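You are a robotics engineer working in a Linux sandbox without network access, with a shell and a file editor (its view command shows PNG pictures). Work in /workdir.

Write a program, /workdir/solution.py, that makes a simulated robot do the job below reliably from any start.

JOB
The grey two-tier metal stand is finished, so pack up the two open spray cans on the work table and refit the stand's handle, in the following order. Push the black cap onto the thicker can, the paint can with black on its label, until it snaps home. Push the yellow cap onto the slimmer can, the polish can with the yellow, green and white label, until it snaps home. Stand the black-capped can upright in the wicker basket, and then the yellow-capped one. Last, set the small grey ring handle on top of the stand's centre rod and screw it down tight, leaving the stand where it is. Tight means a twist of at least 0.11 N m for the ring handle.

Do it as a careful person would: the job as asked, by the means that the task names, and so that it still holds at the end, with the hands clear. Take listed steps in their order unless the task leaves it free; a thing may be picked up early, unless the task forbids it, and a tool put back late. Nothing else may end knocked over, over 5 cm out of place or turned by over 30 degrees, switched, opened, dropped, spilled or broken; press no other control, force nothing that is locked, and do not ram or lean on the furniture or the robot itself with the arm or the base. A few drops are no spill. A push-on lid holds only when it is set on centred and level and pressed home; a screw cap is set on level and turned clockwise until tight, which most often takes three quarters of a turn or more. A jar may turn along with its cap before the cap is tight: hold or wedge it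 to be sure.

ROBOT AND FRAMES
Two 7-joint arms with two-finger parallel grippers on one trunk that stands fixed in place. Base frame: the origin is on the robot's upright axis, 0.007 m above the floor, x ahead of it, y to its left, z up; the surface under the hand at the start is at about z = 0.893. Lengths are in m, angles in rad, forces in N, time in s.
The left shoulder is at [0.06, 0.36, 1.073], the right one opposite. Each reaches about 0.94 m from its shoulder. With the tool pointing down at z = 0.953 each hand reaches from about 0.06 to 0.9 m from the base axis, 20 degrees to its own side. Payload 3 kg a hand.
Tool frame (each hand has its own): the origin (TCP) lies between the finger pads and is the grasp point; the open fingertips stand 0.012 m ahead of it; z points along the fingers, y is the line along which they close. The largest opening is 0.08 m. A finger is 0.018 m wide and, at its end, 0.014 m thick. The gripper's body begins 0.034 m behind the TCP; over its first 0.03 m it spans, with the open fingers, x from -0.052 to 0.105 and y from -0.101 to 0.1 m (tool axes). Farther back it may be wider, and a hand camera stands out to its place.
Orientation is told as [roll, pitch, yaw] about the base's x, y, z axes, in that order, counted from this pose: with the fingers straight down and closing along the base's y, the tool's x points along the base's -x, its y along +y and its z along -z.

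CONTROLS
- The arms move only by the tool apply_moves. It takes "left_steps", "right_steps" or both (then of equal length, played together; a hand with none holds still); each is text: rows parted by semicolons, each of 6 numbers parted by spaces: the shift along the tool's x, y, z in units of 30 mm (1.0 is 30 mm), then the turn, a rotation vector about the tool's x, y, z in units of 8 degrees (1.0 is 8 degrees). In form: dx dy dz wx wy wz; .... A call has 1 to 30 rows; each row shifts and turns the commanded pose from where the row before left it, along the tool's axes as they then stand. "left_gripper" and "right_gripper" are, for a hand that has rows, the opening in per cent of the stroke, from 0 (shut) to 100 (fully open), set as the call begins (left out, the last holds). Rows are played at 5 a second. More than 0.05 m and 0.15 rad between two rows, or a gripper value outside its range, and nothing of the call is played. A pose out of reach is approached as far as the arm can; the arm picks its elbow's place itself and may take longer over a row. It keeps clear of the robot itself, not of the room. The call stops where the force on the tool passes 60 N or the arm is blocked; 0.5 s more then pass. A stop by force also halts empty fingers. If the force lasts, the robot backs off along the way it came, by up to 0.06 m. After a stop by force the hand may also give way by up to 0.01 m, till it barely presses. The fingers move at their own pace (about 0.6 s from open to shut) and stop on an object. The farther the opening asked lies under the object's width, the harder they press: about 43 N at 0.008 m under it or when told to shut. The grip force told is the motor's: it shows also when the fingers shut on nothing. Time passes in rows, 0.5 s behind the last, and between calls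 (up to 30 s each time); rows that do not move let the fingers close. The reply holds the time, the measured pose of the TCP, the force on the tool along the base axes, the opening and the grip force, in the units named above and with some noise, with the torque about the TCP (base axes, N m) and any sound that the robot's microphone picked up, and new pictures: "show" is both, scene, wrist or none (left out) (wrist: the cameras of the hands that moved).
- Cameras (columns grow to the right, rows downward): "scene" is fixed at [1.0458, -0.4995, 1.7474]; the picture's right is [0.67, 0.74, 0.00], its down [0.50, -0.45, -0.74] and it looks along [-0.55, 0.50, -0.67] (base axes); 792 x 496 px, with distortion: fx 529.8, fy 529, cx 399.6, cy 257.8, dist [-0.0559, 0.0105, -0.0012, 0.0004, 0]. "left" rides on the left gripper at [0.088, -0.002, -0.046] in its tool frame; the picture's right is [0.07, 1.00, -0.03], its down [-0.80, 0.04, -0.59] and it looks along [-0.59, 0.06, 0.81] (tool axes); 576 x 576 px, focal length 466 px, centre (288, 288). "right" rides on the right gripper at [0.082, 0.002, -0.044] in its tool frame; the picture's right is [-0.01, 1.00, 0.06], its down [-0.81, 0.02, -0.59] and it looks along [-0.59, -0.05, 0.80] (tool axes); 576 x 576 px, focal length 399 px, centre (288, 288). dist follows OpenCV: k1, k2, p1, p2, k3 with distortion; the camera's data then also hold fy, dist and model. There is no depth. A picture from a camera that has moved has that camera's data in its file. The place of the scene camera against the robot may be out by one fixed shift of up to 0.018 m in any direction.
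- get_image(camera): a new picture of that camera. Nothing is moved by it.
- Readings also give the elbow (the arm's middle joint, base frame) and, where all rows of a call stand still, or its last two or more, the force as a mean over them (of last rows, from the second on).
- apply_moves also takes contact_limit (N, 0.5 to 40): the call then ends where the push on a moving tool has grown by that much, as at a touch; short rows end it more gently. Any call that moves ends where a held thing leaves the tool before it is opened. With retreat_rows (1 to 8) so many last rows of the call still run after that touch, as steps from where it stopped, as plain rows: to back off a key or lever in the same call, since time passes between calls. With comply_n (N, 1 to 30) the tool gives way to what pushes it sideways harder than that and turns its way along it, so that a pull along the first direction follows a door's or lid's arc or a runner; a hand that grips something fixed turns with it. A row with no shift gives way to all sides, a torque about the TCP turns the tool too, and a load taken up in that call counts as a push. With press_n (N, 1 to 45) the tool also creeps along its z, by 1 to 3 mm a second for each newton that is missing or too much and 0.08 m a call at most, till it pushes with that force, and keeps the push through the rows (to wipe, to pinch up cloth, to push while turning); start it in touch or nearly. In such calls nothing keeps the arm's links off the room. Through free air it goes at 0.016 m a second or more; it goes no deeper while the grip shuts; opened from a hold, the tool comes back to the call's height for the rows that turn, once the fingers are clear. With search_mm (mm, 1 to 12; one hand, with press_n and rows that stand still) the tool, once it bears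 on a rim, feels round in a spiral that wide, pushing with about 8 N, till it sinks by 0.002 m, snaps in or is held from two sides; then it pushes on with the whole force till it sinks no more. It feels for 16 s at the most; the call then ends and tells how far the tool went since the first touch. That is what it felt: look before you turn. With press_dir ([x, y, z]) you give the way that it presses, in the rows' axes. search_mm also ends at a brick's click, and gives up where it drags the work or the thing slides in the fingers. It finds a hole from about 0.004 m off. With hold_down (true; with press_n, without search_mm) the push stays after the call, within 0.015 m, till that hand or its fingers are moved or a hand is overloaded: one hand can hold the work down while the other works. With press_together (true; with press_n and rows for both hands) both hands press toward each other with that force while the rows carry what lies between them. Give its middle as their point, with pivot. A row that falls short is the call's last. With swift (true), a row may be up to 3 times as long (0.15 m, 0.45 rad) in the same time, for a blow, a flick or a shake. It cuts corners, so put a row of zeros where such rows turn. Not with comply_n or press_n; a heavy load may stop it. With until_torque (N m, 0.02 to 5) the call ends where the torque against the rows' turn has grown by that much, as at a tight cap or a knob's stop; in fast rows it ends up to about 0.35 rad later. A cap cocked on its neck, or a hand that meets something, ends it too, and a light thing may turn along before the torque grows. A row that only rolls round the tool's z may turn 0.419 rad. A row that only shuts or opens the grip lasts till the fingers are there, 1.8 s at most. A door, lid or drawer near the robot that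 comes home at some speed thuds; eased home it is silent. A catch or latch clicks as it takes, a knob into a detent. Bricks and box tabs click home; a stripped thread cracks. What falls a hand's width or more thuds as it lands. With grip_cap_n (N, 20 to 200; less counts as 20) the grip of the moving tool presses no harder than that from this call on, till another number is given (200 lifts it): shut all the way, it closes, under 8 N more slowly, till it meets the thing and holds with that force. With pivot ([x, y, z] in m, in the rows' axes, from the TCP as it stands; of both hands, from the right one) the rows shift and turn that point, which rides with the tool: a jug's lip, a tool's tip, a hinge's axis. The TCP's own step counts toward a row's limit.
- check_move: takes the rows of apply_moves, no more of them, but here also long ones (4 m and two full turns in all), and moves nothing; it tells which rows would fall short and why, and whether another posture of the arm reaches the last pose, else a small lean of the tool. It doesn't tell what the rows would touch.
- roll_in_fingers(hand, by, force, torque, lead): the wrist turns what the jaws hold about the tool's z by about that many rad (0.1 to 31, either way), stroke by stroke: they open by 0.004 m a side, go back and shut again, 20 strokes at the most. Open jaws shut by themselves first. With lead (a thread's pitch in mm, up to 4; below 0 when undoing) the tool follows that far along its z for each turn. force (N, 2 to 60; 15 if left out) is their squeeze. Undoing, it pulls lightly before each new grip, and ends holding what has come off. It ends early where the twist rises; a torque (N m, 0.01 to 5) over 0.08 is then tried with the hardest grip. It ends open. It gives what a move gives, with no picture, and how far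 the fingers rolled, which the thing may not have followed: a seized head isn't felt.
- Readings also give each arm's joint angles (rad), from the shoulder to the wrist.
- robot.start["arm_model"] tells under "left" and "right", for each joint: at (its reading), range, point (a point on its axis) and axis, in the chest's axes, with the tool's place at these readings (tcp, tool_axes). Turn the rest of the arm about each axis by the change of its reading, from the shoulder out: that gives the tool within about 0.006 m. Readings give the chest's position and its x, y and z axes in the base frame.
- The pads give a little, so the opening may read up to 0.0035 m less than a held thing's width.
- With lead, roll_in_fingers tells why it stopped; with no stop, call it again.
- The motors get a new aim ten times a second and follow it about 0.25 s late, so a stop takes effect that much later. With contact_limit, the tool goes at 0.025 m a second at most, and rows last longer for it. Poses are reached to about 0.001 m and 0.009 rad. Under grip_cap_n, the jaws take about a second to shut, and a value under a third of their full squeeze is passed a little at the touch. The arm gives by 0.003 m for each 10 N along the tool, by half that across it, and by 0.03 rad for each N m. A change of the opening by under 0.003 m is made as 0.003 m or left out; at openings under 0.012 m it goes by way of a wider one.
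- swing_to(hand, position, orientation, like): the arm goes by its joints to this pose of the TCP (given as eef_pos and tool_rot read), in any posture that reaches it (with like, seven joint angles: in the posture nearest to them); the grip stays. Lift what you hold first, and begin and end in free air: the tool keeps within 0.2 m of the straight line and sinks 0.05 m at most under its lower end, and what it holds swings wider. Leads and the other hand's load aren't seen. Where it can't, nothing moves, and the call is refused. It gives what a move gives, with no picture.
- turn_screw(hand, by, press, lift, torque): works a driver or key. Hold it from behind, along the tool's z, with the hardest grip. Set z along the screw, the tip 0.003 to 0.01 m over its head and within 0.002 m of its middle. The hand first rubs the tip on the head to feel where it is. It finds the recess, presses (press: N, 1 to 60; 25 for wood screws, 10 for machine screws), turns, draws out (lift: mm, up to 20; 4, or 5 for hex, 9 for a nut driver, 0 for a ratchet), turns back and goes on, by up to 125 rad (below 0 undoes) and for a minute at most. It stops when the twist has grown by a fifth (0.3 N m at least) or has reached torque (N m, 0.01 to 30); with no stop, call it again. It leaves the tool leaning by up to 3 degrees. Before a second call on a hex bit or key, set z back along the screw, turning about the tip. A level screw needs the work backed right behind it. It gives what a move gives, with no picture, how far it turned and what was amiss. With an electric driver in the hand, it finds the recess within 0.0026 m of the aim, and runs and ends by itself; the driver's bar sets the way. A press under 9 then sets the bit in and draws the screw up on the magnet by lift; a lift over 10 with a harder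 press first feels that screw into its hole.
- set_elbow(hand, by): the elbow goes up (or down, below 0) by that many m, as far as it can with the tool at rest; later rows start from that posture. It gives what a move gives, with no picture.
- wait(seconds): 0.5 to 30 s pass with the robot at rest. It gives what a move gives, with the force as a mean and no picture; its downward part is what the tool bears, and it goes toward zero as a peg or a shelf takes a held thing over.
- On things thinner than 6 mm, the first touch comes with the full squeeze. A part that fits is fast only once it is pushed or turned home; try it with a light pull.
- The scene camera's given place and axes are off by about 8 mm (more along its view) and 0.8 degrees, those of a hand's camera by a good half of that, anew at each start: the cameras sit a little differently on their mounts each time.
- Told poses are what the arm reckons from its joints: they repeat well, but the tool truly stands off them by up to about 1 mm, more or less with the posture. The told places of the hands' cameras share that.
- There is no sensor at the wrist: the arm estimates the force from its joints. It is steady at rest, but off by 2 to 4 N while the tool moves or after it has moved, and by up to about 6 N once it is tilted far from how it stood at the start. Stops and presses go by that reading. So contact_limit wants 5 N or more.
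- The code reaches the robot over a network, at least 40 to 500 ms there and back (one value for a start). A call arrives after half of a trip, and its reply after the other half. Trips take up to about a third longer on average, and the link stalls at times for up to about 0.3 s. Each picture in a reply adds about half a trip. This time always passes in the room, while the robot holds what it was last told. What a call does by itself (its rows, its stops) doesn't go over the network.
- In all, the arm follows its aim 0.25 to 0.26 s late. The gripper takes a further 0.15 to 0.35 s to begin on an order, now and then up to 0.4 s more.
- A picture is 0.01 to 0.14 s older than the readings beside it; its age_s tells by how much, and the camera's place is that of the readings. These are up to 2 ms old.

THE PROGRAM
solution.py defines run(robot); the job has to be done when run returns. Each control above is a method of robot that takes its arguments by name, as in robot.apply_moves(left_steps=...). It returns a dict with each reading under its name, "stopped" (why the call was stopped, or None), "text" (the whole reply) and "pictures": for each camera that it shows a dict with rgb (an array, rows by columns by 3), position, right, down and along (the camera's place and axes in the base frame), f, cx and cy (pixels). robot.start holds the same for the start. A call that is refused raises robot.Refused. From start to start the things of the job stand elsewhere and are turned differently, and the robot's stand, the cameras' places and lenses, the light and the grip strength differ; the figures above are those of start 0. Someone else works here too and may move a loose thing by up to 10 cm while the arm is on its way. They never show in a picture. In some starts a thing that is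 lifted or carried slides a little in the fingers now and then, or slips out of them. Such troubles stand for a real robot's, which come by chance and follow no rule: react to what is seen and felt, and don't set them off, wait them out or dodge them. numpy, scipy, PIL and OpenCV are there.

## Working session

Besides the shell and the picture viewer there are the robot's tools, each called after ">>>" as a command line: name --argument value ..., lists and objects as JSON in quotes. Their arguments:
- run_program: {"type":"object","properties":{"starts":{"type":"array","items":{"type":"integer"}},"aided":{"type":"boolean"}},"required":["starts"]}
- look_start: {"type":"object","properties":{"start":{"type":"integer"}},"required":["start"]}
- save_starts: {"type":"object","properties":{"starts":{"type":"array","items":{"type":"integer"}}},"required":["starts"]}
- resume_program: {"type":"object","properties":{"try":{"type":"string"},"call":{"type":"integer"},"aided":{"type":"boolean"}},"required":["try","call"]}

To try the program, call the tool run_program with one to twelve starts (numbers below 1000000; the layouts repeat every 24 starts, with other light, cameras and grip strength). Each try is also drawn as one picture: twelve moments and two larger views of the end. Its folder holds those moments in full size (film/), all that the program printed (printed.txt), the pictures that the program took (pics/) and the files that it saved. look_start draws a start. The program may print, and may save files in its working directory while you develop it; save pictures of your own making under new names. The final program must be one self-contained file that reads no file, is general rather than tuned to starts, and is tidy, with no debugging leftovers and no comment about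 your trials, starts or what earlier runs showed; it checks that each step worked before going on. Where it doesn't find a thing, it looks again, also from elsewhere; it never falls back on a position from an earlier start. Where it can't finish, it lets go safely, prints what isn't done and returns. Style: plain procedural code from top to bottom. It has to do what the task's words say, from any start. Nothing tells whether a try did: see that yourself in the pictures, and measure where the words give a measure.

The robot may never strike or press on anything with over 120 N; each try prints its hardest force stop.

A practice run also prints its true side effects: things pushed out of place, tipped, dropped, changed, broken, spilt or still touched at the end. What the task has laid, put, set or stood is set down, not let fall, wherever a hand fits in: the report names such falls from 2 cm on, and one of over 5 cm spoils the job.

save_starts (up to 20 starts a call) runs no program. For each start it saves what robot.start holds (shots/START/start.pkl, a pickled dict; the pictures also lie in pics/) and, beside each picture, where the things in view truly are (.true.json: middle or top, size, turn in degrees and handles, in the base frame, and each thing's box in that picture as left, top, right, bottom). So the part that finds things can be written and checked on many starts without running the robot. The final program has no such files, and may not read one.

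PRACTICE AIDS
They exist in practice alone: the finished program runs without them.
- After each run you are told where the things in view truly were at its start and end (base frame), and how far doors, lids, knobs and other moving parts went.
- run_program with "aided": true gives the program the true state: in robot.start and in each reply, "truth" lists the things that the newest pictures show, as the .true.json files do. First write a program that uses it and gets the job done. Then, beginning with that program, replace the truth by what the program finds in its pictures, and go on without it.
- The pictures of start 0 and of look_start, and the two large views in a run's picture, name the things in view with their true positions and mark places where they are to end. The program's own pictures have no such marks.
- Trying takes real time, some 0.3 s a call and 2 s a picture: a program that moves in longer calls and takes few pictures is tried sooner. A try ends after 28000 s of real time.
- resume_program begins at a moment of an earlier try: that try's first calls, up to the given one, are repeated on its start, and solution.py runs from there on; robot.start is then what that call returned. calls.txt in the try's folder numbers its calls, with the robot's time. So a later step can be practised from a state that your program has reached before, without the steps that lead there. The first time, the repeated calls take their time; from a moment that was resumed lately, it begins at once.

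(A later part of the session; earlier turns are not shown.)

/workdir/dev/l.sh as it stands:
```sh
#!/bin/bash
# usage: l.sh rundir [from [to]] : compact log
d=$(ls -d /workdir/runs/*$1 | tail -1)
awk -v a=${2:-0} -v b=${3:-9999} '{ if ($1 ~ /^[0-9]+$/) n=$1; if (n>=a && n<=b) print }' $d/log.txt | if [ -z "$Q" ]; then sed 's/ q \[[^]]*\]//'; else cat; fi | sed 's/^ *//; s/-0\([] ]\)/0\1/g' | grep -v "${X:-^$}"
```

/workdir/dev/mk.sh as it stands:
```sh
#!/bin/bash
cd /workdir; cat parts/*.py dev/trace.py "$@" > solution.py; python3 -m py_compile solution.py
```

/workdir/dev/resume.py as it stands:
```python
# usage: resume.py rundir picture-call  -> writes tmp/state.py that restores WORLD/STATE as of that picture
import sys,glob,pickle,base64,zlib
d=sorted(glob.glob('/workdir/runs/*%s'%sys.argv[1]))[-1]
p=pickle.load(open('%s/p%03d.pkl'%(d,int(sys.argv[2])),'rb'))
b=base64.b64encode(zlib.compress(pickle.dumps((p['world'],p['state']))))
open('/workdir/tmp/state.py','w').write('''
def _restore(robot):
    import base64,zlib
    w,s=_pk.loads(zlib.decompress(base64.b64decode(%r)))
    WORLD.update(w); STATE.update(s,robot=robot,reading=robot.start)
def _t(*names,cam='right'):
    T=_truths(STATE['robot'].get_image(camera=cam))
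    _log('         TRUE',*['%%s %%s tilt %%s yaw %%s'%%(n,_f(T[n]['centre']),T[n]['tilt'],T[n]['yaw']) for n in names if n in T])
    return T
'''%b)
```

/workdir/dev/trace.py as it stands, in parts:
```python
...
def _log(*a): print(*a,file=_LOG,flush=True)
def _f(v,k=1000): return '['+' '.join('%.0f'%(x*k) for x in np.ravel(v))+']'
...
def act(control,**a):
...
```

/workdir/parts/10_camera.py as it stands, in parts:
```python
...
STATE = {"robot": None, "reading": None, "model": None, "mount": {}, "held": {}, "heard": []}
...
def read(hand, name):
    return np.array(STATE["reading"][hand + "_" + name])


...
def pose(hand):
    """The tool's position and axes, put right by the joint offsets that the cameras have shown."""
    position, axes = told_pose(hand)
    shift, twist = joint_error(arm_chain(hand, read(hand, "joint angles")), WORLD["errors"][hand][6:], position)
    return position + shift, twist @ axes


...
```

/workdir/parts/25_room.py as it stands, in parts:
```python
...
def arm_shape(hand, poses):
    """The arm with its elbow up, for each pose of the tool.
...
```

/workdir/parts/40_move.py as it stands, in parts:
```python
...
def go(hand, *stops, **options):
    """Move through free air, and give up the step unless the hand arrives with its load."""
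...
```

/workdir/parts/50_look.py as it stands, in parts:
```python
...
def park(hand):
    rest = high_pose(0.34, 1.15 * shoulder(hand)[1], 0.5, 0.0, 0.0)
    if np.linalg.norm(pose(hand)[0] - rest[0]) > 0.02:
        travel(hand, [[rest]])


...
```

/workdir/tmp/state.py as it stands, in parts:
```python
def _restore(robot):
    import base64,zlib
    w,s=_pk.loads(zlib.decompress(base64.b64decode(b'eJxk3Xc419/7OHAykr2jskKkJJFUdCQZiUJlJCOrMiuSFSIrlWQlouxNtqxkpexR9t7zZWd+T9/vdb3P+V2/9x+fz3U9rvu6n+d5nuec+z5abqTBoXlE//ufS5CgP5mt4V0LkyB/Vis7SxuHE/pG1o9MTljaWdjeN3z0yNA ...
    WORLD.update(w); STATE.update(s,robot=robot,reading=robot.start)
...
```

View /workdir/tmp/a.png

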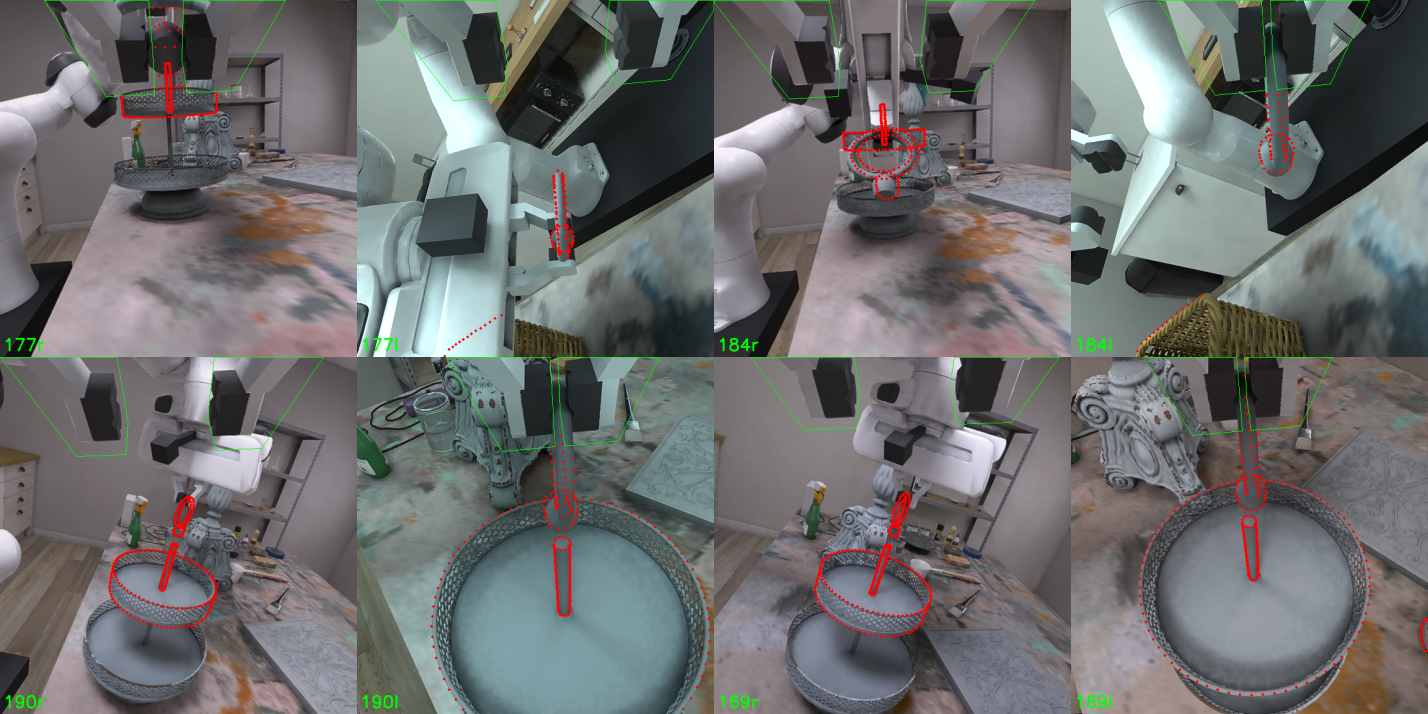

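```bash
cd /workdir && X='park' dev/l.sh 024_start47 169 206 | sed 's/<screw_ring<fit_ring//; s/<set_ring_on<fit_ring//' | cut -c1-150
```

```text
169 t394 look r [499 122 1386] [-24 -36 100] F [-1 0 -2] Tz-0.19 w36.5
measure_ring: USED [-2.8 0.1 27.8] sup [0.5 0.5] | ring [567 421 1262] m-1.00 s1.000 err[-0.1 -0.0 -0.2] tilt 3.0/1 (1.1s)
remember: stand [563 418 904] m0.89 s1.000 err[0.3 -0.6 -0.8] tilt 0.0/0 
170 t396 go l [561 414 1284] [0 -3 64] F [-1 0 0] Tz0.17 w5.3
171 t398 touch_down l [561 416 1277] [0 -3 64] F [0 0 0] Tz0.28 w5.3 STOP 6 (left hand): touch
172 t399 check_load<touch_down<set_ring_on l [561 415 1277] [0 -3 64] F [0 2 1] Tz0.28 w5.3
173 t400 look r [499 122 1386] [-24 -36 100] F [-1 0 -2] Tz-0.22 w36.5
174 t402 press l [561 415 1277] [0 -3 64] F [3 2 15] Tz0.26 w5.3
175 t408 roll l [565 421 1276] [0 -3 -116] F [-3 1 14] Tz-0.08 w5.3
176 t410 press l [565 421 1276] [-1 -3 -116] F [-3 0 1] Tz-0.06 w5.3
177 t412 set_fingers l [566 421 1276] [-1 -3 -116] F [0 0 0] Tz-0.03 w80.2
178 t417 roll l [560 416 1276] [0 -3 64] F [1 -1 0] Tz0.10 w80.2
179 t419 set_fingers l [561 417 1276] [0 -3 64] F [2 -1 -1] Tz0.10 w5.3
180 t420 press l [561 417 1276] [-1 -3 64] F [0 0 15] Tz0.08 w5.3
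181 t427 roll l [565 422 1275] [-1 -3 -116] F [-4 3 15] Tz0.07 w5.3
182 t428 press l [565 422 1275] [-1 -3 -116] F [-2 2 2] Tz0.08 w5.3
183 t430 set_fingers l [566 421 1274] [-1 -3 -116] F [-1 0 0] Tz0.07 w79.8
184 t435 roll l [561 417 1274] [-1 -3 64] F [-1 -1 -1] Tz-0.01 w79.8
185 t437 set_fingers l [561 416 1274] [-1 -3 64] F [1 -1 -1] Tz-0.03 w5.3
186 t439 press l [560 416 1274] [-2 -3 64] F [3 -2 14] Tz-0.03 w5.3
187 t448 roll l [566 423 1273] [-2 -3 -116] F [2 4 14] Tz0.11 w5.3
188 t450 press l [566 422 1273] [-3 -3 -116] F [1 1 1] Tz0.12 w5.3
189 t452 set_fingers l [566 421 1272] [-3 -3 -116] F [-1 0 -1] Tz0.14 w80.2
190 t457 roll l [560 416 1273] [-3 -2 64] F [-1 0 -1] Tz0.11 w80.2
191 t458 set_fingers l [560 416 1272] [-3 -3 64] F [1 -2 0] Tz0.10 w5.3
192 t460 press l [560 416 1272] [-3 -3 64] F [2 -2 14] Tz0.13 w5.3
193 t466 roll l [566 425 1272] [-4 -3 -116] F [-2 3 16] Tz0.19 w5.3
194 t468 press l [566 424 1272] [-4 -3 -116] F [-3 1 2] Tz0.10 w5.3
195 t470 set_fingers l [566 423 1271] [-4 -3 -116] F [0 0 0] Tz0.01 w79.8
196 t475 roll l [560 415 1272] [-4 -3 64] F [-2 -1 -1] Tz0.15 w79.8
197 t477 set_fingers l [561 415 1272] [-4 -3 64] F [-1 -1 -1] Tz0.09 w5.3
198 t478 press l [561 415 1272] [-4 -3 64] F [-1 -1 14] Tz0.04 w5.3
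199 t479 roll l [560 415 1272] [-5 -3 59] F [0 0 1] Tz0.13 w5.3 STOP 3 (left hand): the torque grew by the amount asked
200 t481 roll l [561 416 1272] [-5 -3 55] F [-1 0 0] Tz0.12 w5.3 STOP 4 (left hand): the torque grew by the amount asked
201 t483 press l [560 416 1272] [-5 -3 55] F [0 0 2] Tz0.12 w5.3
202 t484 set_fingers<let_go<screw_ring l [561 416 1272] [-5 -3 55] F [0 0 -1] Tz0.13 w79.8
203 t486 let_go l [559 416 1291] [-5 -3 55] F [-1 0 -1] Tz0.07 w79.8
204 t487 let_go l [557 416 1301] [-5 -3 55] F [-1 -1 0] Tz0.08 w79.8
205 t487 look r [499 122 1386] [-24 -36 100] F [-1 1 0] Tz-0.32 w36.5
```

```bash
cd /workdir && Q=1 X='let_go<\|check_load' dev/l.sh 024_start38 0 60 | cut -c1-165
```

```text
1 t3 survey<first_look r [400 -100 1380] [0 0 40] F [-1 -1 0] Tz0.11 w80.0 q [3 -3 3 16 1 19 -1]
2 t7 survey<first_look r [601 -550 1402] [-20 -1 86] F [-1 0 -1] Tz0.14 w80.0 q [1 0 -5 14 1 15 -19]
3 t12 survey<first_look r [640 -359 1380] [-13 41 162] F [-3 0 0] Tz0.13 w80.0 q [3 -3 -3 19 -1 8 -28]
4 t18 survey<first_look r [400 -519 1421] [0 6 0] F [0 -2 -1] Tz0.06 w80.0 q [-2 -3 -2 14 -1 21 -4]
5 t23 survey<first_look r [460 -260 1401] [-6 6 -46] F [-2 0 0] Tz0.11 w80.0 q [-1 -2 3 13 1 21 10]
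remember: basket [624 -651 913] m1.00 s1.026  
remember: stand [643 297 897] m0.84 s1.000 err[-0.1 0.1 -0.2] tilt 0.0/0 
remember: tin [937 16 897] m0.84 s1.006  
remember: yellow can [810 14 897] m0.85 s1.010 err[0.5 0.2 -0.2] tilt 0.0/0 
remember: black can [973 -248 897] m0.81 s0.993 err[1.2 0.4 -0.3] tilt 0.0/0 
remember: yellow cap [600 6 897] m0.98 s1.010  
remember: black cap [546 -181 897] m0.93 s0.993  
remember: ring [519 98 902] m0.90 s1.000  
take black cap r c2.6 t-60 r c2.7 t-60
7 t57 go<travel<park l [341 414 1397] [0 0 0] F [0 0 0] Tz-0.06 w80.0 q [10 -8 -5 18 -4 21 4]
9 t61 go<travel<take r [621 -183 976] [-1 60 -1] F [-2 0 0] Tz0.15 w80.0 q [1 12 3 6 1 24 4]
10 t62 look<take<take r [622 -183 977] [-1 60 -1] F [-2 -1 0] Tz-0.05 w80.0 q [1 12 3 6 1 24 4]
remember: black cap [544 -181 897] m0.93 s0.993 err[-0.8 1.3 0.6] tilt 0.0/0 
11 t63 go<take<take r [607 -182 969] [0 60 0] F [-1 -1 -1] Tz0.10 w80.0 q [0 10 3 9 1 23 4]
12 t67 go<take<take r [546 -182 934] [0 60 -1] F [0 -1 -1] Tz0.11 w80.0 q [0 8 4 14 1 20 4]
13 t69 set_fingers<take<take r [546 -182 934] [0 60 -1] F [0 -1 -1] Tz0.11 w64.5 q [0 8 4 14 1 20 4]
14 t70 go<take<take r [546 -182 948] [0 60 -1] F [0 -2 -1] Tz-0.04 w64.5 q [0 8 4 14 1 20 4]
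16 t78 go<travel<hover r [787 -234 1102] [-15 19 107] F [-2 0 0] Tz0.01 w64.5 q [-2 5 6 15 -7 11 -13]
17 t82 go<travel<hover r [972 -251 1152] [0 60 159] F [-1 0 2] Tz0.10 w64.5 q [0 11 5 6 -12 8 -22]
19 t86 go<travel<point_camera l [696 82 1240] [-14 -32 -35] F [0 1 -1] Tz-0.19 w80.0 q [23 -5 -17 16 -2 9 -1]
20 t87 look<set_cap_on<cap_can r [972 -250 1151] [-1 60 159] F [-2 0 0] Tz0.11 w64.5 q [0 11 5 6 -12 8 -22]
measure_load: USED [-34.8 0.0 17.7] sup [0.64 1.  ] | black cap [970 -248 1112] m-1.00 s0.993 err[-0.2 0.9 -1.6] tilt 6.3/0 
remember: black can [976 -251 897] m0.80 s0.993 err[3.7 -3.0 -0.3] tilt 0.0/0 
21 t89 go<set_cap_on<cap_can r [974 -251 1125] [0 66 160] F [-1 0 2] Tz0.07 w64.5 q [0 10 4 7 -14 6 -19]
22 t91 touch_down<set_cap_on<cap_can r [974 -251 1096] [-1 66 159] F [-2 1 2] Tz0.05 w64.5 q [0 10 3 8 -14 6 -18]
23 t94 touch_down<set_cap_on<cap_can r [974 -254 1084] [0 66 160] F [-2 0 3] Tz0.20 w64.5 q [0 10 3 8 -14 6 -18] STOP 9 (right hand): touch
remember: black capped can [976 -251 897] m0.80 s0.993 err[3.7 -3.0 -0.3] tilt 0.0/0 
28 t101 look<set_cap_on<cap_can r [905 -226 1116] [1 67 160] F [-2 0 1] Tz0.13 w80.0 q [0 7 2 13 -15 6 -15]
remember: black capped can [978 -254 897] m0.74 s0.993 err[0.2 1.5 -0.3] tilt 0.0/0 
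29 t102 set_fingers<snap_cap<cap_can r [905 -226 1116] [1 67 160] F [-2 0 1] Tz0.15 w0.0 q [0 7 2 13 -15 6 -15]
31 t105 go<travel<snap_cap r [972 -254 1128] [0 60 160] F [-1 2 0] Tz-0.11 w0.0 q [0 10 4 7 -12 7 -21]
32 t106 touch_down<snap_cap<cap_can r [972 -253 1121] [0 60 160] F [-2 0 1] Tz0.13 w0.0 q [0 10 4 7 -12 7 -20]
33 t108 touch_down<snap_cap<cap_can r [972 -252 1104] [0 60 161] F [-3 -1 5] Tz0.28 w0.0 q [0 10 4 7 -12 7 -20]
34 t111 snap_cap<cap_can r [972 -253 1146] [0 60 161] F [-1 0 2] Tz0.14 w0.0 q [0 11 4 6 -12 7 -21]
35 t113 set_fingers<snap_cap<cap_can r [972 -253 1146] [0 60 161] F [-1 1 2] Tz0.09 w80.0 q [0 11 4 6 -12 7 -21]
take yellow cap l c0.6 t-30 l c0.6 t-30
37 t120 go<travel<park r [359 -407 1386] [-1 -2 5] F [-1 0 0] Tz0.09 w80.0 q [-7 -7 3 18 2 19 -5]
38 t122 go<travel<park r [338 -412 1395] [0 0 0] F [-1 0 -2] Tz0.10 w80.0 q [-7 -7 2 18 2 20 -4]
in_reach: NO 
in_reach: NO 
in_reach: NO 
in_reach: NO 
in_reach: NO 
in_reach: NO 
in_reach: NO 
in_reach: NO 
in_reach: NO 
in_reach: NO 
50 t128 go<travel<take l [593 48 1003] [0 -30 -80] F [-1 0 1] Tz-0.07 w80.0 q [23 -7 -18 21 -5 6 -7]
51 t129 look<take<take l [593 48 1003] [0 -30 -80] F [0 0 0] Tz-0.06 w80.0 q [23 -7 -18 21 -5 6 -6]
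remember: yellow cap [600 5 897] m1.00 s1.010 err[0.7 0.2 -0.4] tilt 0.0/0 
52 t130 go<take<take l [594 40 990] [0 -30 -81] F [0 0 0] Tz0.06 w80.0 q [24 -7 -18 21 -5 6 -7]
53 t134 go<take<take l [600 6 929] [0 -30 -81] F [1 0 1] Tz-0.07 w80.0 q [26 -8 -20 21 -6 4 -6]
54 t135 set_fingers<take<take l [600 6 929] [0 -30 -80] F [0 -1 0] Tz-0.04 w51.7 q [26 -8 -20 21 -6 4 -6]
55 t137 go<take<take l [600 6 944] [0 -30 -81] F [0 -1 -2] Tz-0.15 w51.7 q [26 -8 -20 21 -6 5 -6]
in_reach: NO 
in_reach: NO 
in_reach: NO 
in_reach: NO 
in_reach: NO 
in_reach: NO 
in_reach: NO 
in_reach: NO 
in_reach: NO 
in_reach: NO 
in_reach: NO 
ERROR the left hand finds no free way
cpu 45
```

```bash
cd /workdir && python3 dev/resume.py 024_start38 20 && cat > tmp/x.py <<'EOF'
def _el(h):
    b=arm_shape(h,[pose(h)])[0][0]
    _log('      elbow',_f(read(h,'elbow')),'model',_f(b[:2,:3].mean(0)))
def _run(robot):
    _restore(robot)
    h='left'; w=pose(h); _el(h)
    park(h); _el(h)
    act('set_elbow',hand=h,by=0.1); _el(h)
    go(h,w); _el(h)
    act('set_elbow',hand=h,by=0.1); _el(h)
    park(h); _el(h)
    act('swing_to',hand=h,position=read(h,'eef_pos').tolist(),orientation=read(h,'tool_rot').tolist(),like=[0,-0.3,0,1.6,0,1.9,0]); _el(h)
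    go(h,w); _el(h)
    act('set_elbow',hand=h,by=0.1); _el(h)
    park(h); _el(h)
    go(h,w); _el(h)
    park(h); _el(h)
    _log(STATE['model'][h]['range'].T)
EOF
dev/mk.sh tmp/state.py tmp/x.py; sed -n 18,22p runs/024_start38/calls.txt | cut -c1-100
```

```text
18 82.5 s check_move
19 86.3 s apply_moves
20 87.2 s apply_moves
21 89.2 s apply_moves
22 91.1 s apply_moves
```

>>> resume_program --try "024_start38" --call 20 --aided true

```text
start 38: the program ran to its end; ended at 122 s after 15 calls; force stops 0; side effects: spray paint/cap is still touched; picture: runs/025_start38/film.png
truly, at the start (base frame, m): spray can middle [0.972, -0.248, 0.986], turned -48.0 degrees; furniture polish can middle [0.809, 0.014, 0.997], turned 105.0 degrees; wicker basket top [0.62, -0.65, 0.924], turned 86.0 degrees; two-tier stand middle [0.643, 0.297, 1.047], turned -5.0 degrees
truly, at the end (base frame, m): spray can middle [0.972, -0.248, 0.986], turned -48.0 degrees; furniture polish can middle [0.809, 0.014, 0.997], turned 105.0 degrees; wicker basket top [0.62, -0.65, 0.924], turned 86.0 degrees; two-tier stand middle [0.643, 0.297, 1.047], turned -5.0 degrees; lid middle [0.974, -0.25, 1.139], turned -144.0 degrees; wooden plaque middle [1.09, -0.3, 0.906], turned 60.0 degrees; white paint lid middle [0.938, 0.016, 0.993], turned 80.0 degrees; zip bag middle [1.095, -0.052, 0.9], its own corners [[1.188, -0.133, 0.906], [1.166, 0.049, 0.905], [1.001, 0.029, 0.904], [1.023, -0.153, 0.905]], 100% lying open; white paint tin middle [0.938, 0.016, 0.944], turned 80.0 degrees; pillar candle middle [1.168, -0.512, 0.956], turned 69.0 degrees
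```

```bash
cd /workdir && Q=1 dev/l.sh start38 | sed 's/F \[.*w80.0//' | cut -c1-200
```

```text
elbow [233 420 1343] model [183 317 1372]
2 t92 go<travel<park l [340 414 1398] [0 0 0]  q [10 -8 -5 18 -4 21 4]
elbow [-15 535 1338] model [-59 338 1376]
3 t94 _run l [340 414 1398] [0 0 0]  q [2 -7 -2 18 -1 20 0] left hand out of reach, approached as far as the arm can: row 1
elbow [-63 394 1374] model [-59 337 1376]
4 t98 go<_run l [696 81 1242] [-14 -32 -35]  q [4 2 -1 16 5 10 -5]
elbow [183 313 1372] model [184 317 1372]
5 t99 _run l [696 82 1242] [-14 -32 -35]  q [4 2 -1 16 5 10 -5] left hand out of reach, approached as far as the arm can: row 1
elbow [182 314 1372] model [183 317 1372]
7 t103 go<travel<park l [339 414 1396] [0 0 0]  q [1 -7 -2 18 -1 20 0]
elbow [-67 389 1373] model [-62 336 1375]
8 t104 _run l [339 415 1396] [0 0 0]  q [-2 -6 0 18 0 20 -2]
elbow [-62 339 1375] model [-61 336 1375]
9 t108 go<_run l [696 82 1242] [-14 -32 -34]  q [1 2 2 16 4 9 -5]
elbow [187 325 1372] model [184 317 1372]
10 t110 _run l [696 82 1241] [-14 -32 -34]  q [1 2 2 16 4 9 -5] left hand out of reach, approached as far as the arm can: row 1
elbow [187 325 1372] model [184 317 1372]
12 t114 go<travel<park l [341 416 1396] [0 0 0]  q [-2 -6 0 18 0 20 -2]
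elbow [-62 339 1375] model [-61 336 1375]
13 t118 go<_run l [696 83 1240] [-14 -32 -34]  q [1 2 2 16 4 9 -5]
elbow [188 325 1372] model [184 317 1372]
15 t122 go<travel<park l [339 414 1396] [0 0 0]  q [-2 -6 0 18 0 20 -2]
elbow [-64 339 1374] model [-63 336 1374]
[[-2.8623 -1.7279 -2.8623  0.1047 -2.8623 -0.576  -3.6477]
[ 2.8623  1.7279  2.8623  3.0369  2.8623  3.1241  2.0769]]
cpu 1
```

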